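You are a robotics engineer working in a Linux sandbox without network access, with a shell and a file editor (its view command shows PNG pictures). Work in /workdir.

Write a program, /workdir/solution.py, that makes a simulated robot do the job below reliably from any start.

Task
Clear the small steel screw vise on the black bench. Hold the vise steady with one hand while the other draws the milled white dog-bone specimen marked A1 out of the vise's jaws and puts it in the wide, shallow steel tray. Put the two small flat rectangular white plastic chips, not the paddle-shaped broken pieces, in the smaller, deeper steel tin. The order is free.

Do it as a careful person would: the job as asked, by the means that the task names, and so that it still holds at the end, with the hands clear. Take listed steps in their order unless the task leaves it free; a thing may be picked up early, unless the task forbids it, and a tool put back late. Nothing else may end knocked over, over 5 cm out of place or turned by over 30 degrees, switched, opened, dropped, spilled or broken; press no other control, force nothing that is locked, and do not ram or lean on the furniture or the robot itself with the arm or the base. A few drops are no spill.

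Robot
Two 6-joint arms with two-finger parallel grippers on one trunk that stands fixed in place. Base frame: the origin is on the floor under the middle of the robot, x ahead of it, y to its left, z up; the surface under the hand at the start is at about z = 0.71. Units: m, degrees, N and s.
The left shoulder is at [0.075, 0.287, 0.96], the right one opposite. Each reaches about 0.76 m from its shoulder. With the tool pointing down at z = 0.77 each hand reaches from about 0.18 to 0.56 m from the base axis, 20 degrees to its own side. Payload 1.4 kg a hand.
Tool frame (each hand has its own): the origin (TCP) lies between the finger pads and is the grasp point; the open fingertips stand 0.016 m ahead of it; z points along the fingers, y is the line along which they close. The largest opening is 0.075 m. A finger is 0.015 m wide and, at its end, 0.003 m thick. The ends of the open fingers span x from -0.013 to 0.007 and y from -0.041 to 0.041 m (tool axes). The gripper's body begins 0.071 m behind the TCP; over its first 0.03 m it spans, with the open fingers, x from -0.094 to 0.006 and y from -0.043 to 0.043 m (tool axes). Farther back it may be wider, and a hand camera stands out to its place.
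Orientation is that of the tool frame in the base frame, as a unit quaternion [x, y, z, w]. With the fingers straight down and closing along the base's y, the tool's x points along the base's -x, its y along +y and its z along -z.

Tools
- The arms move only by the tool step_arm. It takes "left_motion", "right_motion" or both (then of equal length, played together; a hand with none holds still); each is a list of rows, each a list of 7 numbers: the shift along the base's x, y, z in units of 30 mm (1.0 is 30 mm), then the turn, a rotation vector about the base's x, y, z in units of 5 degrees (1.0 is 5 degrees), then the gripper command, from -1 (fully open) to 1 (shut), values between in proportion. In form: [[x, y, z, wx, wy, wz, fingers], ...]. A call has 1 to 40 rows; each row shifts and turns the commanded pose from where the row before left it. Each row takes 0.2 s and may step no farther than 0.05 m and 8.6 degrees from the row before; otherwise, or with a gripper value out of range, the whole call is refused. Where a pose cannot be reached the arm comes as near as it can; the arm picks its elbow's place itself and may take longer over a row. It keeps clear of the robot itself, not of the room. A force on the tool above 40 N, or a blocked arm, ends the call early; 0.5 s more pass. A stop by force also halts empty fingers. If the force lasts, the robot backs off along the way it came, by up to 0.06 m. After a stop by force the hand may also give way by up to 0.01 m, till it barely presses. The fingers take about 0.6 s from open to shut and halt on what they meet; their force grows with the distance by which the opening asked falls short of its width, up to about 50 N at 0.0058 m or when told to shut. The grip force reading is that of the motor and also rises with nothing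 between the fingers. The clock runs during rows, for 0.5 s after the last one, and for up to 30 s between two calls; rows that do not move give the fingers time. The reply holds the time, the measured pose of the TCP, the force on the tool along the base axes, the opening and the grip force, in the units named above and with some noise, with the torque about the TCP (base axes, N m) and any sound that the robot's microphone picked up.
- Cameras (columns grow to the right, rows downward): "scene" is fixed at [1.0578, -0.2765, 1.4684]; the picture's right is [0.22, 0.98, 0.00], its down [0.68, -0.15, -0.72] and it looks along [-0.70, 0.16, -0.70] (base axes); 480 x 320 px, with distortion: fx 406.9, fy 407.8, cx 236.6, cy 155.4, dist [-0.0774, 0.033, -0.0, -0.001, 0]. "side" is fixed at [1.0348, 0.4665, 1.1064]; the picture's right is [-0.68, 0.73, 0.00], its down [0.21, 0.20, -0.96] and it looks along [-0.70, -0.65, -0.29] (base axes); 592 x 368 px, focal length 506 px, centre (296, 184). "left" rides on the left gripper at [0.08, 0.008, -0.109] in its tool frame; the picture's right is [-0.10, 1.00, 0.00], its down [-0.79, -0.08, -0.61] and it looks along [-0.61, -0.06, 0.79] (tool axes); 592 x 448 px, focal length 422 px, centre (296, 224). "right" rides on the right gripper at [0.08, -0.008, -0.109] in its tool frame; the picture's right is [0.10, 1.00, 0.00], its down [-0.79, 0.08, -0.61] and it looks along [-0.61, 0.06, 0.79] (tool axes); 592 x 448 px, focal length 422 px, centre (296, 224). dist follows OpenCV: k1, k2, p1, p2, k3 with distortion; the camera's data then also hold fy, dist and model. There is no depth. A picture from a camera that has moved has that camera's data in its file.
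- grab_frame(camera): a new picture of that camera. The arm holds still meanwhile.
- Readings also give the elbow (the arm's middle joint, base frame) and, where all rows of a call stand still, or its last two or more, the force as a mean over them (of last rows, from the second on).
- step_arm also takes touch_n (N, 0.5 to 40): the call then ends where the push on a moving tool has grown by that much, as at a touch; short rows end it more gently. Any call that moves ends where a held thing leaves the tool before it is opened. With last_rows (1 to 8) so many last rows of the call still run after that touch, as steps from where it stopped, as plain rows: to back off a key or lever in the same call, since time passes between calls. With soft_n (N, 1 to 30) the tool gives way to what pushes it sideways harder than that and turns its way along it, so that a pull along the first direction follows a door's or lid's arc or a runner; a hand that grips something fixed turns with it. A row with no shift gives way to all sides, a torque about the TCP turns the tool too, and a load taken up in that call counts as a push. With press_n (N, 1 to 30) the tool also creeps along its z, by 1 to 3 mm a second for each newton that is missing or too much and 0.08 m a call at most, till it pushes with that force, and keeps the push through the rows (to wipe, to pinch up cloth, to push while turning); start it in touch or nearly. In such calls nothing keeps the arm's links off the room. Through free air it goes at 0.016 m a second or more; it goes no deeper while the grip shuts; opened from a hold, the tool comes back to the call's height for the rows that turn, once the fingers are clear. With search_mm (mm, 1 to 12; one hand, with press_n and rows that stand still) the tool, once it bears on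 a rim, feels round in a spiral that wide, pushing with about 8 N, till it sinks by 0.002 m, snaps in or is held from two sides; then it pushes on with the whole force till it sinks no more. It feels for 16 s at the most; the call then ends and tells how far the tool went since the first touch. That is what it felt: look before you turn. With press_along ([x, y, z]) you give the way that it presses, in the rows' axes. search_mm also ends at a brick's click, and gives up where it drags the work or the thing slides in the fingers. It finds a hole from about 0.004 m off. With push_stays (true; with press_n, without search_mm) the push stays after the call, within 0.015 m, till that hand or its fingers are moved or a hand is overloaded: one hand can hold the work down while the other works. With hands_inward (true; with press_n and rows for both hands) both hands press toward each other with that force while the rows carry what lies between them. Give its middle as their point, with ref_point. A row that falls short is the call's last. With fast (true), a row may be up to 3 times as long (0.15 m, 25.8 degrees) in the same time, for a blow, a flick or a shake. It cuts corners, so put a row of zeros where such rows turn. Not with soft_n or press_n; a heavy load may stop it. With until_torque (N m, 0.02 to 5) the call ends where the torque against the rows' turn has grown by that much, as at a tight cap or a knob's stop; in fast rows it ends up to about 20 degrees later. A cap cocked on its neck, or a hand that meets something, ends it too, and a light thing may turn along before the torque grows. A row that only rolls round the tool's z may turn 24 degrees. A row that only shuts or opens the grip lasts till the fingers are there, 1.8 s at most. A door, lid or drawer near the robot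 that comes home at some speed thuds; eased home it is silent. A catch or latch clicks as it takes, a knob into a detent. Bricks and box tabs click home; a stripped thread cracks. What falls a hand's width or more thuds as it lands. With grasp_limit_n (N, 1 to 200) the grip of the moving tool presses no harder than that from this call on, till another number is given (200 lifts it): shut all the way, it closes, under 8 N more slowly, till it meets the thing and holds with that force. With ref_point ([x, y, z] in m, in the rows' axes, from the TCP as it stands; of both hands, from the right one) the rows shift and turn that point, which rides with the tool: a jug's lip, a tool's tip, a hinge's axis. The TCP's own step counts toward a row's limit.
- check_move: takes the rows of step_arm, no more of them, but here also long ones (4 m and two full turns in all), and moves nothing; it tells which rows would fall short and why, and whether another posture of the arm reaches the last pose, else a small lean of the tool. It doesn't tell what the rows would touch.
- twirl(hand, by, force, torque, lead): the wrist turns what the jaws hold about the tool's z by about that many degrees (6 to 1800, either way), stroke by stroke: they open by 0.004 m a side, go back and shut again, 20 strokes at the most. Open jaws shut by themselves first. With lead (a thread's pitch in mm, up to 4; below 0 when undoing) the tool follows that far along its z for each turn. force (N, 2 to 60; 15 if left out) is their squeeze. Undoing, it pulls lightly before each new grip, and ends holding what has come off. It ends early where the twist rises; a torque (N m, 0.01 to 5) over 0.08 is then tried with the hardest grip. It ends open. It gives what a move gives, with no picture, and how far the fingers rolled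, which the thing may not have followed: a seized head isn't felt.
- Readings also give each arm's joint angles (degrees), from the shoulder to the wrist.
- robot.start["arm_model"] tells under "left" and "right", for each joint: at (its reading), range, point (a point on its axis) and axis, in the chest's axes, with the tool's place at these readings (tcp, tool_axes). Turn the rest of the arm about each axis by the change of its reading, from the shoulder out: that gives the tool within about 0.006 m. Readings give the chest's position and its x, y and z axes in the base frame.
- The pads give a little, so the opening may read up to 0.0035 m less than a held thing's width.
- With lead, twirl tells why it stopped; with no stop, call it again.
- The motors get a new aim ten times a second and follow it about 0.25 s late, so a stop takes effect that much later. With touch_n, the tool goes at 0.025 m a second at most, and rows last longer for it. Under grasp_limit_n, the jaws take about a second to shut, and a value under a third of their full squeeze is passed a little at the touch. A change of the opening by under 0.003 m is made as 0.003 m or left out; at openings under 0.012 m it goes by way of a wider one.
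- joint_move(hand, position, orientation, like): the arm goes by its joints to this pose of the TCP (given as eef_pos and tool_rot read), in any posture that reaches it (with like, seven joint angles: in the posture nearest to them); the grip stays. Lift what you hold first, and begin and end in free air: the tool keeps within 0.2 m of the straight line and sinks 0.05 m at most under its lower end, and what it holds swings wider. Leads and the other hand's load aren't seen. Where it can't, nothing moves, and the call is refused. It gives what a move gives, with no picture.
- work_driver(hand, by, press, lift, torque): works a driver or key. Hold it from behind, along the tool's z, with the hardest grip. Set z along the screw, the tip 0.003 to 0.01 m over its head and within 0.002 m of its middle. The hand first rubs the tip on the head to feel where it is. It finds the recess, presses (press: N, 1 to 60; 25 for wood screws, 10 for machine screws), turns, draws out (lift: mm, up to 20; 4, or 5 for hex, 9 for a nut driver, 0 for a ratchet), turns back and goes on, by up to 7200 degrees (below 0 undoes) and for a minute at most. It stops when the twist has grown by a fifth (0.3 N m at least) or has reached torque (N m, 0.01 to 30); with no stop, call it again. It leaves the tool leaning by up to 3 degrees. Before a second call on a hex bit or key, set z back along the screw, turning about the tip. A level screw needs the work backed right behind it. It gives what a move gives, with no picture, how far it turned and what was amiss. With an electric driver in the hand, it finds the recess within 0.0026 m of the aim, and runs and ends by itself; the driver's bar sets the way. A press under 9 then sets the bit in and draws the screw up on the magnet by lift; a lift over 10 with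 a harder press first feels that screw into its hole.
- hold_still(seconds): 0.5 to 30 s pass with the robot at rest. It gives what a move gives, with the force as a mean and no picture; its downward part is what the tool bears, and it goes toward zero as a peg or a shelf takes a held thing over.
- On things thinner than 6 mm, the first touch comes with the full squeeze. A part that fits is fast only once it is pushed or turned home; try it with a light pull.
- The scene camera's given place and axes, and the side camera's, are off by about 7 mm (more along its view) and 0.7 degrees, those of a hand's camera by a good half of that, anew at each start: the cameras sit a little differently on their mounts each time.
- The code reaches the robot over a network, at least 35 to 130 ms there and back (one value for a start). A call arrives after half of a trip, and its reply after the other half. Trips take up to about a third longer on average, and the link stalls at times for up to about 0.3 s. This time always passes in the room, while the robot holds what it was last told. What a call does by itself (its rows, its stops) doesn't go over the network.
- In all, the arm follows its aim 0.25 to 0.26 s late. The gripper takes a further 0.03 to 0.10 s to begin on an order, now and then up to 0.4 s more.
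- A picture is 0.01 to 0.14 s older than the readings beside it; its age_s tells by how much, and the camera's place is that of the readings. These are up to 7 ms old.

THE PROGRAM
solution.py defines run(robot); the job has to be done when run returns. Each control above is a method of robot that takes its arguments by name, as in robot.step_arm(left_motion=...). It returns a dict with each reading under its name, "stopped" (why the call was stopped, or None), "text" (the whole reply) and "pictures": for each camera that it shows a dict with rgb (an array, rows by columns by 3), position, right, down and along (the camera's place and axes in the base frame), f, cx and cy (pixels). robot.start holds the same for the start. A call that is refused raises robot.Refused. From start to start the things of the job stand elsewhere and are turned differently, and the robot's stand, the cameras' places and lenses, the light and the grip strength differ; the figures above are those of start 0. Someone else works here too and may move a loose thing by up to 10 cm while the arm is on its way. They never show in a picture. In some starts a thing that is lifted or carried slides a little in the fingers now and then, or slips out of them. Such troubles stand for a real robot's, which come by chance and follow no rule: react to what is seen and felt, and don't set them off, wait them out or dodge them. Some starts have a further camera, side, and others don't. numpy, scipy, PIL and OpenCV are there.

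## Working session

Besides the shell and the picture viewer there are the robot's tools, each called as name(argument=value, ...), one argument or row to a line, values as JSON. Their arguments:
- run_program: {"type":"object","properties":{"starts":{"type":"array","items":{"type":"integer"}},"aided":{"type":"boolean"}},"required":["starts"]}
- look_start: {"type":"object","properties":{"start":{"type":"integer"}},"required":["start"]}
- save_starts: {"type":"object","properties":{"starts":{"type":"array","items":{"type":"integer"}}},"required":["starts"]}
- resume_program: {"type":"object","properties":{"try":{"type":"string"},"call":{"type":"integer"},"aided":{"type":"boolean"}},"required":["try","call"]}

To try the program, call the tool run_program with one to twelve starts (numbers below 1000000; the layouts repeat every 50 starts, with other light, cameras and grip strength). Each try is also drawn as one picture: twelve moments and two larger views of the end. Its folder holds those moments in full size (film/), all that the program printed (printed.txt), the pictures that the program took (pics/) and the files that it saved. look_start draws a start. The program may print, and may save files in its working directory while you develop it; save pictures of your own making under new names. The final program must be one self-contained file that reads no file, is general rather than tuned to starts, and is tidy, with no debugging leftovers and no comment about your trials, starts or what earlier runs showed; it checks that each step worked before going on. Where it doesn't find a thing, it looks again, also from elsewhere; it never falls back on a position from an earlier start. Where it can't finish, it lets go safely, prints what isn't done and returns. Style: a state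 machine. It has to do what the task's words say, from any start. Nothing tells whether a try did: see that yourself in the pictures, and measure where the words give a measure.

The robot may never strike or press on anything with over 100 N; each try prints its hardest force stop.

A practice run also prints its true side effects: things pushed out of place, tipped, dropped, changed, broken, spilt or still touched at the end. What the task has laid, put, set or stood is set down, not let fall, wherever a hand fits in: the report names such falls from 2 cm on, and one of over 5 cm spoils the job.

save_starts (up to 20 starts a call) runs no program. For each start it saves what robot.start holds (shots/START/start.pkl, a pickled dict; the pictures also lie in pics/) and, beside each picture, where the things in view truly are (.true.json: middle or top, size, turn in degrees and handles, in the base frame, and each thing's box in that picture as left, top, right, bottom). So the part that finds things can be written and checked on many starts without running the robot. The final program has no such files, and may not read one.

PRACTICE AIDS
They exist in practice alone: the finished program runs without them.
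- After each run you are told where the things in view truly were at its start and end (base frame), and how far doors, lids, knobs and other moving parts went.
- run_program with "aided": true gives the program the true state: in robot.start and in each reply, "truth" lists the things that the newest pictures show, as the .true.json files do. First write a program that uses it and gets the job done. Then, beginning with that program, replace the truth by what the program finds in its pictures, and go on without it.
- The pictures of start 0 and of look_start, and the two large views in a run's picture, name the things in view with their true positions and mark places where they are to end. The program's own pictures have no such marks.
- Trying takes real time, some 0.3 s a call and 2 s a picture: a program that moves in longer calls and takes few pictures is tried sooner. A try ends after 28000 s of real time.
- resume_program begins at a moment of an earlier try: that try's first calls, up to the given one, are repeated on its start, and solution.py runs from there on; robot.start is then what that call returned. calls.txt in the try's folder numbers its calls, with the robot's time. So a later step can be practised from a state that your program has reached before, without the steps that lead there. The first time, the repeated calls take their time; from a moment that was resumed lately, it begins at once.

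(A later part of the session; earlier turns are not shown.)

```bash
    lack = np.maximum(wanted - value, 0) / (wanted - least)
    return 3 * np.minimum(lack, 1) ** 2 + (lack > 1) * (UNFIT + lack)


class Planner:
    """Chooses hand poses that can be reached and that keep clear of everything."""

    def __init__(self, world):
        self.world = world
        self.rng = np.random.default_rng(0)
        self.crowded_from = np.inf

    def gaps(self, centres, radii, others):
        """How far spheres are from the things and from the spheres of the other arm."""
        gap = np.full(centres.shape[:-1], 0.05)
        low = centres[..., 2] - radii < BENCH + 0.075
        for thing in self.world.things():
            near = low & (np.abs(centres - thing.pose.p).max(-1) < thing.shape.radius + 0.07)
            gap[near] = np.minimum(gap[near], thing.distance(centres[near]) - (radii + 0 * gap)[near])
        apart = np.full(len(centres), 0.1)
        if others is not None:
            a, b = centres[:, ::2].astype(np.float32), others[0].astype(np.float32)
            squares = dot(a, a)[..., None] + dot(b, b) - 2 * a @ b.T
            apart = (np.sqrt(np.maximum(squares, 0)) - radii[::2, None] - others[1]).min((1, 2))
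        return gap, apart

    def pose_cost(self, hand, poses, opening, others, lifts=(0, 0.02, 0.06)):
        """What speaks against poses that the hand comes down to from above."""
        joints, spare = inverse(hand, poses)
        cost = shortfall(spare, 0.02, 0.0) + 0.1 * joints[:, 5] ** 2
        cost += shortfall(inverse(hand, shifted(poses, 0.1 * UP))[1], 0.005, -0.005)
        good = np.flatnonzero(cost < UNFIT)
        cost[cost >= UNFIT] += 10 * UNFIT
        centres, radii = arm_spheres(hand, pick(poses, good), (opening + 0 * cost)[good])
        gap, apart = (np.min(part, 0) for part in zip(*(
            self.gaps(centres + lift * UP, radii, others) for lift in lifts)))
        height = centres[..., 2] - radii - BENCH
        crowded = np.minimum(centres[..., 0] + radii - self.crowded_from, 0.1 - height)[:, FINGER_COUNT:]
        cost[good] += (shortfall(gap[:, :FINGER_COUNT].min(1), 0.008, 0.001)
                       + shortfall(np.minimum(gap, height)[:, FINGER_COUNT:].min(1), 0.02, 0.003)
                       + shortfall(apart, 0.045, 0.012) + 100 * np.maximum(crowded, 0).max(1))
        return cost

    def grip(self, hand, name, others=None, near=None):
        """The best grip on a thing, or None; with near, one like that pose is preferred."""
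        thing, grips = self.world.thing(name), []
        flat = thing.shape in (CHIP, LYING)
        for handle in HANDLES[thing.shape]:
            for flip in (0, np.pi):
                def poses(v):
                    R = thing.pose.R @ tool_turn(flip + (handle.closing - 90) * DEG + v[:, 3], v[:, 4], v[:, 5])
                    pad = np.outer(np.clip(0.012 * v[:, 4], -0.004, 0.004) * flat, [1, 0, 0])
                    pad += [0, 0, FINGERTIP - handle.depth / 1000]
                    return Pose(to_base(thing.pose, v[:, :3] / 1000) - (R @ pad[..., None])[..., 0], R)

                def cost(v):
                    candidates = poses(v)
                    total = self.pose_cost(hand, candidates, handle.width / 1000 + v[:, 6], others)
                    total += handle.cost + (v[:, 4] / (45 * DEG if flat else 70 * DEG)) ** 2
                    total += ((0.02 - v[:, 6]) / 0.008) ** 2
                    if thing.shape is not VISE:
                        total += (v[:, 3] / (16 * DEG)) ** 2 + (v[:, 5] / (12 * DEG)) ** 2
                        total += ((np.abs(v[:, 0]) - 33 * (thing.shape is not CHIP)) / 10) ** 2
                    if near is not None:
                        total += np.minimum(np.linalg.norm(turn_between(near.R, candidates.R), axis=1), 0.4) * 3
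                    return total

                limits = np.array([handle.skew, 62, handle.lean]) * DEG
                low, high = np.array([handle.x, handle.y, handle.z]).T
                best, total = minimise(cost, np.r_[low, -limits, 0.008], np.r_[high, limits, 0.02], self.rng, 600)
                width = handle.width / 1000
                grips.append(Grip(pick(poses(best[None]), 0), width + best[6], width, total))
        best = min(grips, key=lambda grip: grip.cost)
        return best if best.cost < UNFIT else None

    def setdown(self, hand, name, load, opening, spared, near=None):
        """A hand pose that sets the load (points in the tool's frame, and which way was up there)
        down inside a container, away from the spared points; or None."""
        box, (points, was_up) = self.world.thing(name), load
        inner = (box.shape.box_middle + box.shape.box_half).max(0)[:2] - 0.007
        tips = np.array([(x, y * opening / 2, FINGERTIP) for x in (-0.006, 0.006) for y in (-1, 1)])

        def poses(v):
            R = tool_turn(v[:, 2], v[:, 3], v[:, 4])
            p = to_base(box.pose, v[:, :3] * [1, 1, 0]) - R @ points.mean(0)
            p[:, 2] = BENCH + 0.004 - (np.vstack([points, tips]) @ R[:, 2].T).min(0)
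            return Pose(p, R)

        def cost(v):
            candidates = poses(v)
            placed = to_base(candidates, points)
            total = self.pose_cost(hand, candidates, opening, spared[0])
            total += shortfall((inner - np.abs(box.local(placed)[..., :2])).min((1, 2)), 0.02, 0.004)
            total += shortfall(BENCH - placed[..., 2].mean(1), -0.012, -0.026)
            total += 6 * (1 - candidates.R[:, 2] @ was_up) + 0.3 * dot(v[:, :2], v[:, :2] / inner ** 2)
            for point in spared[1]:
                total += 30 * np.maximum(0.035 - np.linalg.norm((placed.mean(1) - point)[:, :2], axis=1), 0)
            if near is not None:
                total += np.minimum(np.linalg.norm(turn_between(near.R, candidates.R), axis=1), 0.4) * 3
            return total

        limits = np.r_[inner, np.pi, 62 * DEG, 30 * DEG]
        best, total = minimise(cost, -limits, limits, self.rng, 5000)
        return pick(poses(best[None]), 0) if total < UNFIT else None

    def viewpoint(self, hand, target, distance, others, bearing=None):
        """A hand pose from which its camera sees a point steeply, or else slanting along a bearing."""
        own = np.arctan2(*(target - shoulder(hand))[1::-1])
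        slant = 22 * DEG if bearing is None else 35 * DEG
        wanted = heading(own if bearing is None else bearing) * np.sin(slant) - UP * np.cos(slant)

        def poses(v):
            R = tool_turn(own + v[:, 0], v[:, 1], v[:, 2])
            return Pose(target - v[:, 3:] * (R @ CAMERA_AIM) - R @ CAMERA_PLACE[hand], R)

        def cost(v):
            candidates = poses(v)
            total = self.pose_cost(hand, candidates, WIDEST, others, (0,)) + 10 * (v[:, 3] - distance)
            total += 6 * np.square(candidates.R @ CAMERA_AIM - wanted).sum(1) + dot(v[:, 1:3], v[:, 1:3])
            return total + shortfall(candidates.p[:, 2] - BENCH, 0.14, 0.125)

        best, total = minimise(cost, np.r_[np.array([-100, -25, -25]) * DEG, distance],
                               np.r_[np.array([100, 40, 25]) * DEG, distance + 0.15], self.rng)
        return pick(poses(best[None]), 0) if total < UNFIT else None


EOF
cat > src/f_move.py <<'EOF'
# ------------------------------------------------------------------------------------- moving

CRUISE = BENCH + 0.135
PARKED = {hand: Pose(np.array([0.17, 0.52 * side, 0.93]), tool_turn(np.pi / 2 * side, 0.0, 0.0))
          for hand, side in SIDE.items()}


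class Setback(Exception):
    """A step did not work out and has to be tried anew."""


class Arms:
    """Moves the hands to true poses, allowing for the joints' errors and friction."""

    def __init__(self, robot, world):
        self.robot, self.world, self.reading = robot, world, robot.start
        self.asked = dict.fromkeys(HANDS, WIDEST)

    def joints(self, hand):
        R = Rotation.from_quat(self.reading[hand + "_tool_rot"]).as_matrix()
        return inverse(hand, Pose(np.array(self.reading[hand + "_eef_pos"], float), R))[0]

    def pose(self, hand):
        return forward(hand, self.joints(hand) + self.world.joint_error(hand))[0]

    def opening(self, hand):
        return self.reading[hand + "_grip_width"]

    def spheres(self, hand):
        return arm_spheres(hand, self.pose(hand), self.opening(hand))

    def view(self, camera):
        picture = self.robot.grab_frame(camera=camera)["pictures"][camera]
        return View(camera, picture, {hand: self.joints(hand) for hand in HANDS},
                    {hand: self.opening(hand) for hand in HANDS})

    def rows(self, hand, start, end, stride):
        """Rows from one true pose to another: even in the joints, and never sagging."""
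        first, last = (inverse(hand, pose)[0] - self.world.joint_error(hand) for pose in (start, end))
        last = np.clip(last, JOINT_LOW - 2 * DEG, JOINT_HIGH + 2 * DEG)
        for count in range(1, 80):
            path = forward(hand, np.linspace(first, last, count + 1))[0]
            line = np.linspace(path.p[0], path.p[-1], count + 1)
            path.p[:, 2] = np.maximum(path.p[:, 2], line[:, 2])
            if np.linalg.norm(turn_between(start.R, end.R)) < 10 * DEG and \
                    np.linalg.norm((end.p - start.p)[:2]) < 0.04:
                path = Pose(line, path.R)
            shifts, turns = np.diff(path.p, axis=0), turn_between(path.R[:-1], path.R[1:])
            if max(np.linalg.norm(shifts, axis=1).max() / stride,
                   np.linalg.norm(turns, axis=1).max() / (8 * DEG)) <= 1:
                break
        return np.c_[shifts / 0.03, turns / (5 * DEG)].tolist()

    def play(self, rows, **options):
        """Plays rows for one or both hands, with the fingers as they were last asked."""
        length = max(map(len, rows.values()))
        for begin in range(0, length, 40):
            motion = {hand + "_motion": [row + [1 - 2 * self.asked[hand] / WIDEST]
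                                         for row in (own + [[0.0] * 6] * (length - len(own)))[begin:begin + 40]]
                      for hand, own in rows.items()}
            self.reading = self.robot.step_arm(**motion, **options)
            if self.reading["stopped"]:
                raise Setback(f"a move was stopped: {self.reading['stopped']}")

    def fingers(self, hand, opening, **options):
        self.asked[hand] = opening
        self.play({hand: [[0.0] * 6] * 3}, **options)

    def slide(self, hand, goal, stride=0.02):
        self.play({hand: self.rows(hand, self.pose(hand), goal, stride)})

    def settle(self, hand, goal, within):
        for _ in range(4):
            if np.linalg.norm(self.pose(hand).p - goal.p) < within:
                return
            self.slide(hand, goal)

    def rise(self, hand, height=CRUISE):
        """Lifts the hand straight up to a height."""
        start = self.pose(hand)
        for _ in range(3):
            if self.pose(hand).p[2] > height - 0.012:
                return
            self.slide(hand, shifted(start, (height - start.p[2]) * UP))

    def travel(self, **goals):
        """Takes the hands up, across above everything on the bench, and down to their goals."""
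        rows = {}
        for hand, goal in goals.items():
            self.rise(hand)
            above = shifted(goal, max(CRUISE - goal.p[2], 0) * UP)
            rows[hand] = self.rows(hand, self.pose(hand), above, 0.04)
        self.play(rows)
        for hand, goal in goals.items():
            if goal.p[2] < CRUISE:
                self.slide(hand, goal)

    def park(self, *hands):
        away = [hand for hand in hands if np.linalg.norm(self.pose(hand).p - PARKED[hand].p) > 0.08]
        if away:
            self.travel(**{hand: PARKED[hand] for hand in away})

    def descend(self, hand, goal, touch=False):
        """Lowers the hand to a pose in shrinking steps; with touch, on until it meets the bench."""
        bottom = goal.p[2] - 0.012 * touch
        stalls = 0
        for _ in range(20):
            now = self.pose(hand)
            height, aside = now.p[2] - goal.p[2], np.linalg.norm((now.p - goal.p)[:2])
            if now.p[2] < bottom + 0.0015 and aside < 0.003 or stalls == (2 if height < 0.006 else 4):
                break
            step = np.clip(0.4 * height, 0.003, 0.015) * (aside < 0.002 + 0.15 * abs(height))
            aim = max(now.p[2] - step, bottom)
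            self.slide(hand, shifted(goal, (aim - goal.p[2]) * UP))
            stuck = now.p[2] - self.pose(hand).p[2] < 0.0007
            stalls = stalls + 1 if stuck and step else stalls * stuck
        error = self.pose(hand).p - goal.p
        if error[2] > 0.006 or np.linalg.norm(error[:2]) > 0.006:
            raise Setback(f"the {hand} hand did not get down to its place")


EOF
cat > src/g_job.py <<'EOF'
# ------------------------------------------------------------------------------------ the job

HOVER = 0.05
TRIES = 6
LOOK_DISTANCE = {"tray": 0.38, "tin": 0.33, "vise": 0.3, "specimen": 0.28, "chip": 0.27}


def kind_of(name):
    return name.split()[0]


class Job:
    """The state machine. Each state is a method that returns the next one."""

    def __init__(self, robot):
        self.cameras = list(robot.start["pictures"])
        self.world = World(self.cameras)
        self.arms = Arms(robot, self.world)
        self.planner = Planner(self.world)
        self.left_to_do = Counter(specimen=1, chip=2)
        self.tries = Counter()
        self.seen_by = {hand: set() for hand in HANDS}
        self.unsearched = None
        self.name = self.hand = self.holder = self.load = None
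        self.drawn = False
        self.put_at = []

    def run(self):
        state = self.calibrate
        while state:
            try:
                state = state()
            except Setback as trouble:
                print(f"Setback: {trouble}.")
                state = self.recover

    # Looking

    def picture(self, hand):
        """Takes a picture with a hand's camera; gives the names of the things that it shows."""
        wanted = {"tray", "tin", "vise", "chip"}
        if self.left_to_do["specimen"] and not (self.load and self.name == "specimen"):
            wanted.add("specimen")
        view = self.arms.view(hand)
        seen = self.world.observe(view, wanted)
        self.seen_by[hand] |= seen
        if self.unsearched is not None:
            self.unsearched = self.unsearched[~self.world.covers(view, self.unsearched)]
        return seen

    def look(self, hand, target, distance, bearing=None):
        if OTHER[hand] != self.holder:
            self.arms.park(OTHER[hand])
        pose = self.planner.viewpoint(hand, target, distance, self.arms.spheres(OTHER[hand]), bearing)
        if pose is None:
            return set()
        self.arms.travel(**{hand: pose})
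        return self.picture(hand)

    def known(self, kind):
        return [name for name in self.world.shapes if kind_of(name) == kind]

    def find(self, kind, hand):
        """Has a hand's camera find a thing: where it was last seen, then ever farther from there."""
        def found():
            return any(name in self.seen_by[side] for name in self.known(kind) for side in HANDS)

        hint = self.world.last_seen.get(kind, np.array([0.5, 0.15 * SIDE[hand], BENCH]))
        bearings = [None, -65 * DEG * SIDE[hand], 30 * DEG * SIDE[hand]]
        if kind == "specimen":
            bearings = [-60 * DEG * SIDE[hand], -85 * DEG * SIDE[hand], 20 * DEG * SIDE[hand]]
        for bearing in bearings:
            self.unsearched = np.array([(x, y, BENCH) for x in np.arange(0.34, 0.74, 0.04)
                                        for y in np.arange(-0.48, 0.46, 0.04)])
            target, looker = hint, hand
            for _ in range(12):
                if found() or not len(self.unsearched):
                    break
                self.look(looker, target, LOOK_DISTANCE[kind], bearing)
                self.unsearched = self.unsearched[np.linalg.norm(self.unsearched - target, axis=1) > 0.03]
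                if len(self.unsearched):
                    target = self.unsearched[np.linalg.norm(self.unsearched - hint, axis=1).argmin()]
                    looker = hand if target[1] * SIDE[hand] > -0.12 or self.holder else OTHER[hand]
        self.unsearched = None
        if not found():
            raise Setback(f"no {kind} was found")

    def acquaint(self, hand, name):
        """Lets a hand see a thing from well above before it goes near."""
        if name not in self.seen_by[hand]:
            self.look(hand, self.world.thing(name).pose.p, LOOK_DISTANCE[kind_of(name)])

    def approach(self, hand, name, plan):
        """Hovers over plan(near)'s pose, looks again and plans again till the pose stays put."""
        goal = None
        for _ in range(5):
            if name not in self.world.shapes:
                raise Setback(f"the {kind_of(name)} is no longer where it was")
            last, goal = goal, plan(goal.pose if goal else None)
            if goal is None:
                raise Setback(f"the {hand} hand has no way to the {kind_of(name)}")
            hover = shifted(goal.pose, (HOVER + 0.03 * bool(self.load)) * UP)
            if last and np.linalg.norm((last.pose.p - goal.pose.p)[:2]) < 0.02 and \
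                    np.linalg.norm(turn_between(last.pose.R, goal.pose.R)) < 10 * DEG:
                if not self.load:
                    self.arms.fingers(hand, goal.opening)
                self.arms.settle(hand, hover, 0.004)
                return goal
            self.arms.travel(**{hand: hover})
            self.picture(hand)
        raise Setback(f"the {kind_of(name)} does not stay put")

    # States

    def calibrate(self):
        """Checks the hands' cameras against the fingers and gets an overview."""
        for hand in HANDS:
            self.arms.asked[hand] = WIDEST
        self.arms.park(*HANDS)
        for hand in HANDS:
            for yaw in (0, 25, 50):
                if yaw:
                    swing = turn(yaw * DEG * SIDE[hand] * UP)
                    self.arms.travel(**{hand: Pose(PARKED[hand].p - [yaw / 1000, 0, 0], swing @ PARKED[hand].R)})
                if self.world.calibrate(self.arms.view(hand)):
                    break
        for camera in self.cameras:
            if camera not in HANDS:
                self.world.observe(self.arms.view(camera), {"tray", "tin", "vise"})
        return self.choose

    def choose(self):
        """Picks what to do next; things that have given trouble wait for the others."""
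        open_kinds = [kind for kind in ("specimen", "chip")
                      if self.left_to_do[kind] and self.tries[kind] < TRIES]
        if not open_kinds:
            return self.finish
        kind = min(open_kinds, key=lambda kind: self.tries[kind] // 2)
        self.tries[kind] += 1
        return self.prepare_specimen if kind == "specimen" else self.prepare_chip

    def prepare_specimen(self):
        self.find("tray", "right")
        if "vise" not in self.world.shapes:
            self.find("vise", "right")
        if "specimen" not in self.world.last_seen:
            vise = self.world.thing("vise").pose
            self.world.last_seen["specimen"] = vise.p + 0.08 * vise.R[:, 0]
            self.planner.crowded_from = vise.p[0] + 0.1
        self.find("specimen", "right")
        self.name = "specimen"
        for self.hand in ("right", "left"):
            if self.planner.grip(self.hand, "specimen"):
                return self.take if self.drawn else self.hold_vise
        raise Setback("neither hand can grip the specimen")

    def hold_vise(self):
        """The other hand takes hold of the vise's body, leaving room for the one that draws."""
        holder = OTHER[self.hand]
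        if holder == "left":
            self.find("tin", holder)
        self.find("vise", holder)
        self.acquaint(holder, "vise")
        self.arms.park(self.hand)

        def plan(near):
            draw = "specimen" in self.world.shapes and self.planner.grip(self.hand, "specimen")
            if not draw:
                raise Setback("the specimen is no longer within reach")
            centres, radii = arm_spheres(self.hand, draw.pose, draw.opening)
            swept = np.vstack([centres + lift * UP for lift in (0, 0.05, 0.11)]), np.tile(radii, 3)
            return self.planner.grip(holder, "vise", swept, near)

        grip = self.approach(holder, "vise", plan)
        self.arms.descend(holder, grip.pose)
        self.arms.fingers(holder, 0.0, grasp_limit_n=20)
        if abs(self.arms.opening(holder) - grip.width + 0.001) > 0.005:
            raise Setback("the fingers missed the vise")
        self.holder = holder
        return self.take

    def prepare_chip(self):
        self.find("tin", "left")
        self.find("chip", "left")
        self.hand = "left"
        self.arms.park("right")
        grips = {name: self.planner.grip("left", name) for name in self.world.chips()}
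        if not any(grips.values()):
            raise Setback("no chip can be gripped")
        self.name = min((name for name in grips if grips[name]), key=lambda name: grips[name].cost)
        return self.take

    def take(self):
        """Grips the chosen thing and draws it up and clear."""
        hand, name = self.hand, self.name
        self.acquaint(hand, name)
        others = self.arms.spheres(OTHER[hand])
        grip = self.approach(hand, name, lambda near: self.planner.grip(hand, name, others, near))
        thing = self.world.thing(name)
        self.arms.descend(hand, grip.pose, touch=not thing.shape.upright)
        self.arms.fingers(hand, 0.0, grasp_limit_n=20)
        pose = self.arms.pose(hand)
        corners = thing.shape.box_middle + thing.shape.box_half * np.array(list(np.ndindex(2, 2, 2))).dot(2) - thing.shape.box_half
        square = turn(np.cross(unit(np.cross(UP, np.cross(pose.R[:, 1], UP))), UP) * 0)
        self.load = held_points(thing, pose, grip)
        self.world.last_seen[kind_of(name)] = thing.pose.p
        self.world.forget(name)
        self.arms.rise(hand)
        self.picture(hand)
        self.check_load(grip.width)
        self.width = grip.width
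        self.drawn |= name == "specimen"
        return self.put

    def check_load(self, width):
        if abs(self.arms.opening(self.hand) - width + 0.001) > 0.004:
            raise Setback(f"the {kind_of(self.name)} is not in the fingers")

    def put(self):
        """Sets the held thing down inside its container."""
        hand, kind = self.hand, kind_of(self.name)
        box, opening = "tray" if kind == "specimen" else "tin", self.width + 0.012
        others = self.arms.spheres(OTHER[hand])

        def plan(near):
            pose = self.planner.setdown(hand, box, self.load, opening, (others, self.put_at), near)
            return pose and Grip(pose, opening, self.width, 0)

        goal = self.approach(hand, box, plan)
        self.arms.descend(hand, goal.pose)
        self.check_load(self.width)
        self.arms.fingers(hand, opening)
        self.put_at.append(to_base(self.arms.pose(hand), self.load[0]).mean(0))
        self.load = None
        self.left_to_do[kind] -= 1
        self.tries[kind] = 0
        self.arms.rise(hand)
        self.arms.fingers(hand, WIDEST)
        self.picture(hand)
        return self.let_go

    def let_go(self):
        """Opens the hands and takes them up."""
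        for hand in HANDS:
            if self.arms.asked[hand] == 0:
                self.arms.fingers(hand, min(self.arms.opening(hand) + 0.014, WIDEST))
            self.arms.rise(hand)
            self.arms.asked[hand] = WIDEST
        self.holder = self.load = None
        return self.choose

    def recover(self):
        return self.let_go

    def finish(self):
        self.arms.park(*HANDS)
        for kind, count in self.left_to_do.items():
            if count:
                print(f"Not done: {count} {kind} still to be put away.")


def held_points(thing, pose, grip):
    """A gripped thing's corners in the tool's frame, once the fingers have squared and centred it,
    and which way is up in that frame."""
    signs = np.array(list(np.ndindex(2, 2, 2))) * 2 - 1
    corners = to_base(thing.pose, thing.shape.box_middle + thing.shape.box_half * signs)
    axes = np.vstack([thing.pose.R.T, -thing.pose.R.T]) @ pose.R
    square = turn(np.cross(axes[axes[:, 1].argmax()], [0, 1, 0]))
    points = ((corners - pose.p) @ pose.R - [0, 0, 0.01]) @ square.T + [0, 0, 0.01]
    return points - points.mean(0) * [0, 1, 0], square @ pose.R[2]


def run(robot):
    Job(robot).run()
EOF
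python3 - <<'EOF'
s=open('/workdir/src/g_job.py').read()
s=''.join(l for l in s.splitlines(True) if not l.startswith(('        corners = thing.shape.box_middle +','        square = turn(np.cross(unit')))
open('/workdir/src/g_job.py','w').write(s)
s=open('/workdir/src/d_world.py').read()
s=s.replace('''    def observe(self''','''    def covers(self, view, points):
        """Which points of the bench a picture shows well enough to find a small thing there."""
        camera = self.camera(view)
        sight = camera.p - points
        good = (np.linalg.norm(sight, axis=1) < 0.42) & (unit(sight)[:, 2] > 0.6)
        for shift in 0.03 * heading(np.arange(4) * np.pi / 2):
            good &= view.shows(view.project(camera, points + shift))
        return good

    def observe(self''')
open('/workdir/src/d_world.py','w').write(s)
EOF
cat > /tmp/obs.py <<'EOF'
exec(open('/workdir/tools/dev.py').read())
cv2.setNumThreads(1);from tr import truth
for s in map(int,sys.argv[1:]):
    Ls=pickle.load(open(f'runs/007_start{s}/log.pkl','rb'));w=World(['left','right','scene','side'])
    print(s,[w.calibrate(mkview(L)) for L in Ls[:2]],w.filter['left'][:3]*1e3,w.filter['right'][:3]*1e3);out='';t0=time.time()
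    for k,L in enumerate(Ls[2:]):
        v=mkview(L);before=set(w.shapes);seen=w.observe(v,{'tray','tin','vise'}|({'chip','specimen'} if k>1 else set()));TP=tplaces(L[3])+tplaces(truth(s))
        out+=f' |{k}'+''.join(f' {n[:2]+n[5:]*(n[0]=="c")}{"L" if w.shapes[n] is LYING else "C" if w.shapes[n] is CLAMPED else ""}:{min(np.linalg.norm(w.filter[n][:2]-t[:2]) for kk,t in TP if kk==kind_of(n))*1e3:.0f}' for n in sorted(seen))+''.join(' -'+n for n in before-set(w.shapes))
    print('  ',out,round(time.time()-t0))
EOF
(python3 /tmp/obs.py 1 2 3 5 8 >/tmp/d1.txt 2>&1 & python3 /tmp/obs.py 11 15 20 24 25 >/tmp/d2.txt 2>&1; wait); cat /tmp/d1.txt /tmp/d2.txt
```

```text
1 [True, True] [ 0.399  0.905 -7.191] [ 1.954  2.123 -2.173]
    |0 ti:7 tr:6 vi:5 |1 ti:4 tr:4 vi:4 |2 tr:7 |3 ch1:7 ch2:6 vi:7 |4 ch2:6 sp:7 |5 ch1:4 sp:5 ti:4 |6 ch2:1 sp:3 tr:2 vi:2 |7 ch1:1 vi:1 |8 ch2:0 sp:1 vi:1 4
2 [False, True] [0. 0. 0.] [2.958 4.766 3.749]
    |0 ti:6 tr:6 vi:5 |1 ti:5 tr:7 |2 ch1:6 tr:8 |3 ch1:9 sp:9 vi:10 |4 sp:10 vi:10 |5 ch2:4 ti:3 |6 ch1:4 ch2:7 sp:7 vi:6 |7 ch1:5 vi:6 |8 ch2:8 sp:9 5
3 [True, True] [ 2.711  0.584 -1.9  ] [1.223 0.911 0.546]
    |0 ti:11 tr:18 vi:13 |1 ti:6 vi:7 |2 tr:9 |3 sp:5 vi:5 |4 sp:6 -vise |5 ti:2 |6 ch1:2 sp:2 vi:3 |7 ch1:3 ch2:3 sp:2 vi:3 |8 ch2:2 sp:3 vi:3 -chip 1 4
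5 [True, True] [0.326 1.462 9.826] [-2.346  4.552  1.183]
    |0 ti:7 tr:8 vi:5 |1 ti:5 tr:2 vi:3 |2 ch1:5 tr:5 |3 ch1:8 spL:8 ti:7 vi:8 |4 |5 ch1:7 ti:8 vi:7 |6 ch1:13 spL:14 vi:13 |7 ch1:13 spL:14 ti:14 vi:14 |8 spL:15 vi:14 4
8 [True, True] [ 1.553 -0.374  1.382] [0.179 4.723 0.165]
    |0 ti:17 tr:18 vi:15 |1 ti:11 tr:13 vi:11 |2 tr:9 vi:9 |3 ch1:9 sp:8 vi:8 |4 sp:6 vi:7 |5 ch2:6 sp:5 ti:5 |6 ch1:5 ch2:5 sp:4 vi:5 |7 ch2:5 sp:5 |8 ch1:5 ch2:5 vi:5 4
11 [True, True] [2.375 0.79  8.33 ] [-0.798  1.642 11.422]
    |0 ti:4 tr:4 vi:4 |1 ti:3 tr:0 vi:1 |2 tr:1 |3 sp:3 vi:2 |4 sp:2 vi:1 |5 ch1:5 ch2:4 ti:4 |6 sp:7 tr:7 vi:6 |7 ch1:6 ch2:6 sp:7 vi:6 |8 ch1:6 ch2:6 ti:6 4
15 [False, False] [0. 0. 0.] [0. 0. 0.]
    |0 ti:8 tr:12 vi:9 |1 ti:4 tr:5 |2 tr:3 |3 ti:1 vi:1 |4 sp:1 vi:1 |5 sp:2 ti:3 |6 sp:3 ti:3 vi:3 |7 ch1:4 ch2:4 ti:3 |8 ch1:4 ch2:4 ti:3 4
20 [True, True] [ 1.035 -0.786  9.008] [-1.51   2.069 -6.019]
    |0 ti:4 tr:2 vi:2 |1 ti:3 tr:1 vi:2 |2 tr:5 vi:4 |3 ch1:6 ch2:6 ti:6 vi:6 |4 ch2:7 sp:6 vi:7 |5 ch1:6 ch2:6 spL:48 ti:5 vi:6 |6 ch1:5 ch2:5 vi:6 -specimen |7 ch1:6 ch2:5 |8 ch1:6 ch2:5 vi:6 5
24 [True, True] [ 1.605  2.575 -1.5  ] [-1.677  3.827  1.547]
    |0 ti:7 tr:6 vi:6 |1 ti:6 tr:4 vi:5 |2 tr:3 |3 ch1:5 sp:4 vi:5 |4 sp:6 vi:7 |5 ti:7 |6 sp:6 vi:6 |7 ch1:6 ch2:6 sp:7 vi:5 |8 ch1:5 ch2:5 3
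25 [True, True] [-0.018 -1.581 -3.989] [2.379 4.741 7.074]
    |0 ti:14 tr:10 vi:10 |1 ti:10 tr:7 vi:8 |2 tr:4 |3 ch1:5 vi:5 |4 ch1:5 sp:4 vi:5 |5 ch1:5 ch2:8 sp:5 ti:9 |6 ch1:6 sp:7 tr:7 vi:6 |7 ch2:7 ti:8 vi:7 |8 ch1:6 sp:7 vi:7 4
```

```bash
cd /workdir && ls && wc -l src/*.py && cat src/a_model.py src/b_shapes.py
```

```text
pics
runs
shots
solution.py
src
start0
tools
v
  159 src/a_model.py
  105 src/b_shapes.py
  178 src/c_see.py
  287 src/d_world.py
  164 src/e_plan.py
  121 src/f_move.py
  272 src/g_job.py
 1286 total
"""Clears the screw vise: the specimen goes into the tray, the two chips into the tin.

The things are found by fitting their outlines to the camera pictures. The same fits feed a
Kalman filter that learns how far each arm truly is from its readings. Grips are chosen by
sampling hand poses against an arm model, and a state machine carries them out and checks them.
Lengths are in metres and angles in radians unless a name or comment says otherwise.
"""
from collections import Counter, namedtuple

import cv2
import numpy as np
from scipy.spatial.transform import Rotation

BENCH = 0.71
UP = np.array([0.0, 0.0, 1.0])
HANDS = ("left", "right")
SIDE = {"left": 1, "right": -1}
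OTHER = {"left": "right", "right": "left"}
DEG = np.pi / 180

Pose = namedtuple("Pose", "p R")


def unit(v):
    return v / np.maximum(np.linalg.norm(v, axis=-1, keepdims=True), 1e-9)


def dot(a, b):
    return (a * b).sum(-1)


def turn(vector):
    """Rotation matrix (or matrices) of a rotation vector."""
    return Rotation.from_rotvec(vector).as_matrix()


def turn_between(start, end):
    """Rotation vector that takes one orientation to another."""
    return Rotation.from_matrix(end @ np.swapaxes(start, -1, -2)).as_rotvec()


def heading(angle):
    return np.stack([np.cos(angle), np.sin(angle), 0 * angle], -1)


def wrap(angle, period=2 * np.pi):
    return (angle + period / 2) % period - period / 2


def shifted(pose, shift):
    return Pose(pose.p + shift, pose.R)


def pick(poses, index):
    return Pose(poses.p[index], poses.R[index])


def to_base(pose, points):
    """Points given in the frame of a pose (or of many poses), in the base frame."""
    return points @ np.swapaxes(pose.R, -1, -2) + pose.p[..., None, :]


# ---------------------------------------------------------------------------------- the robot

UPPER_ARM, FOREARM, WRIST_LINK = 0.264, np.hypot(0.245, 0.06), 0.074
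FOREARM_BEND = np.arctan2(0.06, 0.245)
SHOULDER_OFFSET = 0.02
WRIST_TO_TCP = np.array([0.044, 0.0, 0.1663])
JOINT_LOW = np.array([-140, -80, 14, -85, 6, -113]) * DEG
JOINT_HIGH = np.array([165, 112, 168, 85, 174, 113]) * DEG
FINGERTIP = 0.016
WIDEST = 0.075
CAMERA_PLACE = {hand: np.array([0.08, 0.008 * side, -0.109]) for hand, side in SIDE.items()}
CAMERA_AIM = unit(np.array([-0.385, 0.0, 0.923]))

# Spheres (x, y, z, radius in the tool frame) that cover one shut finger, and the rest of a hand.
FINGER = np.array([(x, r, z, r) for z, r, row in (
    (0.014, 0.002, (0.004, -0.004)), (0.007, 0.003, (0.003, -0.004, -0.011)),
    (-0.002, 0.0045, (0.002, -0.009, -0.019)), (-0.014, 0.0065, (0.0, -0.015, -0.029)),
    (-0.028, 0.009, (-0.002, -0.022, -0.042)), (-0.046, 0.012, (-0.005, -0.03, -0.052)),
    (-0.054, 0.012, (-0.08,))) for x in row])
PALM = np.array([(x, y, -0.068, 0.014) for x in (-0.008, -0.032, -0.056, -0.08)
                 for y in (-0.029, 0.0, 0.029)])
HOUSING = np.array([(-0.082, 0, -0.095, 0.017), (0.087, 0, -0.118, 0.021)]
                   + [(-0.044, 0, z, 0.031) for z in (-0.095, -0.12, -0.145, -0.17, -0.19)]
                   + [(x, 0, -0.118, 0.007) for x in (0.0, 0.02, 0.04, 0.06)])
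FINGER_COUNT = 2 * len(FINGER)


def shoulder(hand):
    return np.array([0.06, 0.3 * SIDE[hand], 0.96])


def forward(hand, q):
    """Tool pose at joint angles q, with the elbow, the two wrist points and the wrist's axis."""
    side = SIDE[hand]
    swing, lift, bend, pitch, yaw, roll = np.moveaxis(q, -1, 0)[..., None]
    out = heading(-side * swing[..., 0])
    across = np.cross(UP, out)

    def in_plane(angle):
        return out * np.sin(angle) + UP * np.cos(angle)

    elbow = shoulder(hand) + SHOULDER_OFFSET * out + UPPER_ARM * in_plane(lift)
    first = elbow + FOREARM * in_plane(lift + bend - FOREARM_BEND)
    link = in_plane(lift + bend + pitch)
    second = first + WRIST_LINK * link
    axis = np.cross(link, across)
    z = link * np.sin(yaw) - side * across * np.cos(yaw)
    y = np.cross(axis, z) * np.cos(roll) - side * axis * np.sin(roll)
    R = np.stack([np.cross(y, z), y, z], -1)
    return Pose(second + R @ WRIST_TO_TCP, R), (elbow, first, second, axis)


def inverse(hand, pose):
    """Joint angles for a tool pose, and how much reach is to spare (below 0: not reachable)."""
    side = SIDE[hand]
    wrist = pose.p - pose.R @ WRIST_TO_TCP - shoulder(hand)
    swing = np.arctan2(wrist[..., 1], wrist[..., 0])
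    out = heading(swing)
    across = np.cross(UP, out)
    x, y, z = np.moveaxis(pose.R, -1, 0)
    link = unit(z - across * dot(z, across)[..., None])
    axis = np.cross(link, across)
    first = wrist - SHOULDER_OFFSET * out - WRIST_LINK * link
    span = np.linalg.norm(first, axis=-1)

    def corner(a, b, opposite):
        return np.arccos(np.clip((a * a + b * b - opposite ** 2) / (2 * a * b), -1, 1))

    lift = np.arctan2(dot(first, out), first[..., 2]) - corner(UPPER_ARM, span, FOREARM)
    bend = np.pi - corner(UPPER_ARM, FOREARM, span) + FOREARM_BEND
    pitch = wrap(np.arctan2(dot(link, out), link[..., 2]) - lift - bend)
    yaw = np.pi / 2 + side * np.arcsin(np.clip(dot(z, across), -1, 1))
    roll = -side * np.arctan2(dot(y, axis), -dot(x, axis))
    q = np.stack([-side * swing, lift, bend, pitch, yaw, roll], -1)
    slack = np.minimum(q - JOINT_LOW, JOINT_HIGH - q)[..., [0, 1, 3, 4, 5]].min(-1)
    return q, np.minimum(UPPER_ARM + FOREARM - span, 0.2 * slack)


def arm_spheres(hand, pose, opening):
    """Centres and radii of the spheres that cover fingers, hand and forearm, in that order."""
    local = np.vstack([FINGER, FINGER * [1, -1, 1, 1], PALM, HOUSING])
    spread = np.sign(local[:, 1:2]) * (np.arange(len(local)) < FINGER_COUNT)[:, None] * [0, 0.5, 0]
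    centres = to_base(pose, local[:, :3] + spread * np.asarray(opening)[..., None, None])
    elbow, first, second, axis = forward(hand, inverse(hand, pose)[0])[1]
    links = [second + 0.062 * axis, 0.6 * first + 0.4 * second + 0.05 * axis]
    links += [first + (elbow - first) * share for share in np.linspace(0, 1, 6)]
    radii = np.r_[local[:, 3], 0.036, 0.035, [0.043] * 6]
    return np.concatenate([centres, np.stack(links, -2)], -2), radii


def tool_turn(yaw, tilt, lean):
    """Fingers down and closing along y, turned by yaw, with the closing line raised by lean and
    the fingers swung about it by tilt, away from the hand's camera."""
    angles = np.stack([yaw, lean, -tilt], -1)
    return Rotation.from_euler("ZXY", angles).as_matrix() @ np.diag([-1.0, 1.0, -1.0])


# --------------------------------------------------------------------------------- the things
# Shapes are written in millimetres, in the thing's own frame, with the origin on the bench.

def rectangle(x0, x1, y0, y1, z):
    return np.array([(x0, y0, z), (x1, y0, z), (x1, y1, z), (x0, y1, z)], float)


def rounded(length, width, radius, z, middle=(0, 0)):
    corners = []
    for quarter, (sx, sy) in enumerate([(1, 1), (-1, 1), (-1, -1), (1, -1)]):
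        centre = [middle[0] + sx * (length / 2 - radius), middle[1] + sy * (width / 2 - radius), z]
        corners += list(centre + radius * heading(np.pi / 2 * (quarter + np.linspace(0, 1, 5))))
    return np.array(corners)


def sides(corners, leave_out=()):
    """The sides of a level, anticlockwise outline as (start, end, outward)."""
    return [(a, b, unit(np.cross(b - a, UP)))
            for i, (a, b) in enumerate(zip(corners, np.roll(corners, -1, 0)))
            if i not in leave_out and np.linalg.norm(b - a) > 1]


class Shape:
    """Samples along the outline of a thing's bright faces, and boxes that cover its body."""

    def __init__(self, outline, boxes, spacing, period=np.pi, upright=False):
        samples = []
        for number, (start, end, outward) in enumerate(outline):
            count = max(1, round(np.linalg.norm(end - start) / spacing))
            for share in 0.5 + 0.9 * ((np.arange(count) + 0.5) / count - 0.5):
                samples.append([*(start + share * (end - start)) / 1000, *unit(end - start),
                                *outward, number])
        self.points, self.along, self.outward, side = np.split(np.array(samples), [3, 6, 9], 1)
        self.side = side[:, 0].astype(int)
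        bounds = np.array(boxes, float).reshape(-1, 3, 2) / 1000
        self.box_middle, self.box_half = bounds.mean(2), np.diff(bounds)[..., 0] / 2
        self.radius = np.linalg.norm(self.points[:, :2], axis=1).max()
        self.period, self.upright = period, upright


def container(length, width, radius, height, spacing):
    x, y = length / 2, width / 2
    walls = [(-x, x, y - 7, y), (-x, x, -y, 7 - y), (x - 7, x, -y, y), (-x, 7 - x, -y, y)]
    return Shape(sides(rounded(length, width, radius, height)),
                 [(*wall, 0, height) for wall in walls], spacing)


def dog_bone(middle_height=None):
    """The specimen lying flat or, with the height of its middle given, standing on edge."""
    half = [(10, 2.2), (14.5, 3.1), (19, 5.6), (22.5, 10), (50, 10)]
    half = [(-x, y) for x, y in half[::-1]] + half
    corners = np.array([(x, -y, 0) for x, y in half] + [(-x, y, 0) for x, y in half], float)
    if middle_height is None:
        return Shape(sides(corners + 3 * UP), [(-50, 50, -10, 10, 0, 3)], 3.5)
    outline = []
    for start, end, (x, y, _) in sides(corners):
        # Seen from +y, the upper outline is that of the far face and the lower that of the near.
        ends = [np.array([a, -np.sign(y), middle_height + b]) for a, b, _ in (start, end)]
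        outline.append((*ends, np.array([x, -y, y])))
    return Shape(outline, [(-50, 50, -1, 1, middle_height - 10, middle_height + 10)], 3.5,
                 upright=True)


VISE = Shape(
    sides(rectangle(-8.8, 37, -53.8, 54.7, 14.7))                    # base plate
    + sides(rectangle(-6.7, 8.6, -16.8, 22.7, 42.7), [1])            # block
    + sides(rectangle(9, 36.9, -8.6, 1.5, 42.7), [3])                # fixed jaw
    + sides(rectangle(9, 36.9, 5.6, 24.7, 42.7), [3])                # moving jaw
    + sides(rectangle(7.2, 36.9, 46.2, 54.8, 44.7))                  # screw bracket
    + sides(rounded(24.8, 24.8, 12.4, 43.6, (21.2, -30))),           # post
    [(-8.8, 37, -54, 54.7, 0, 14.7), (-6.7, 9, -17, 23, 14, 42.7), (9, 37, -9, 24.7, 14, 42.7),
     (7.2, 37, 46.2, 54.8, 14, 44.7), (-37, -7, -10.5, 15.5, 17, 43), (10, 32.5, -41, -19, 14, 43.6),
     (18, 26, 24, 64, 26, 34), (16, 28, 64, 72, 24, 36), (11, 33, 72, 88, 19, 41)],
    4, period=2 * np.pi)
TRAY = container(200, 129, 12.7, 35, 6)
TIN = container(119.5, 89.5, 10.7, 50, 4.5)
CHIP = Shape(sides(rectangle(-15, 15, -9, 9, 4)), [(-15, 15, -9, 9, 0, 4)], 3)
STANDING, CLAMPED, LYING = dog_bone(10.8), dog_bone(30), dog_bone()
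SHAPES = {"tin": [TIN], "tray": [TRAY], "vise": [VISE], "specimen": [STANDING, LYING, CLAMPED],
          "chip": [CHIP]}


def on_bench(place):
    """The pose of a thing whose place is (x, y, yaw)."""
    return Pose(place[..., :3] * [1, 1, 0] + BENCH * UP, turn(place[..., 2:3] * UP))


class Thing(namedtuple("Thing", "shape pose")):
    def local(self, points):
        return (points - self.pose.p) @ self.pose.R

    def distance(self, points):
        """Signed distance of points from the thing's body."""
        gap = np.abs(self.local(points)[..., None, :] - self.shape.box_middle) - self.shape.box_half
        return (np.linalg.norm(np.maximum(gap, 0), axis=-1) + np.minimum(gap.max(-1), 0)).min(-1)

    def hides(self, points, eye):
        """Which points the thing hides from an eye."""
        start = self.local(points)[:, None] - self.shape.box_middle
        way = unit(self.local(eye) - self.local(points))[:, None] + 1e-9
        a, b = (self.shape.box_half - start) / way, (-self.shape.box_half - start) / way
        enter, leave = np.minimum(a, b).max(2), np.maximum(a, b).min(2)
        return (leave > np.maximum(enter + 0.001, 0.006)).any(1)
```

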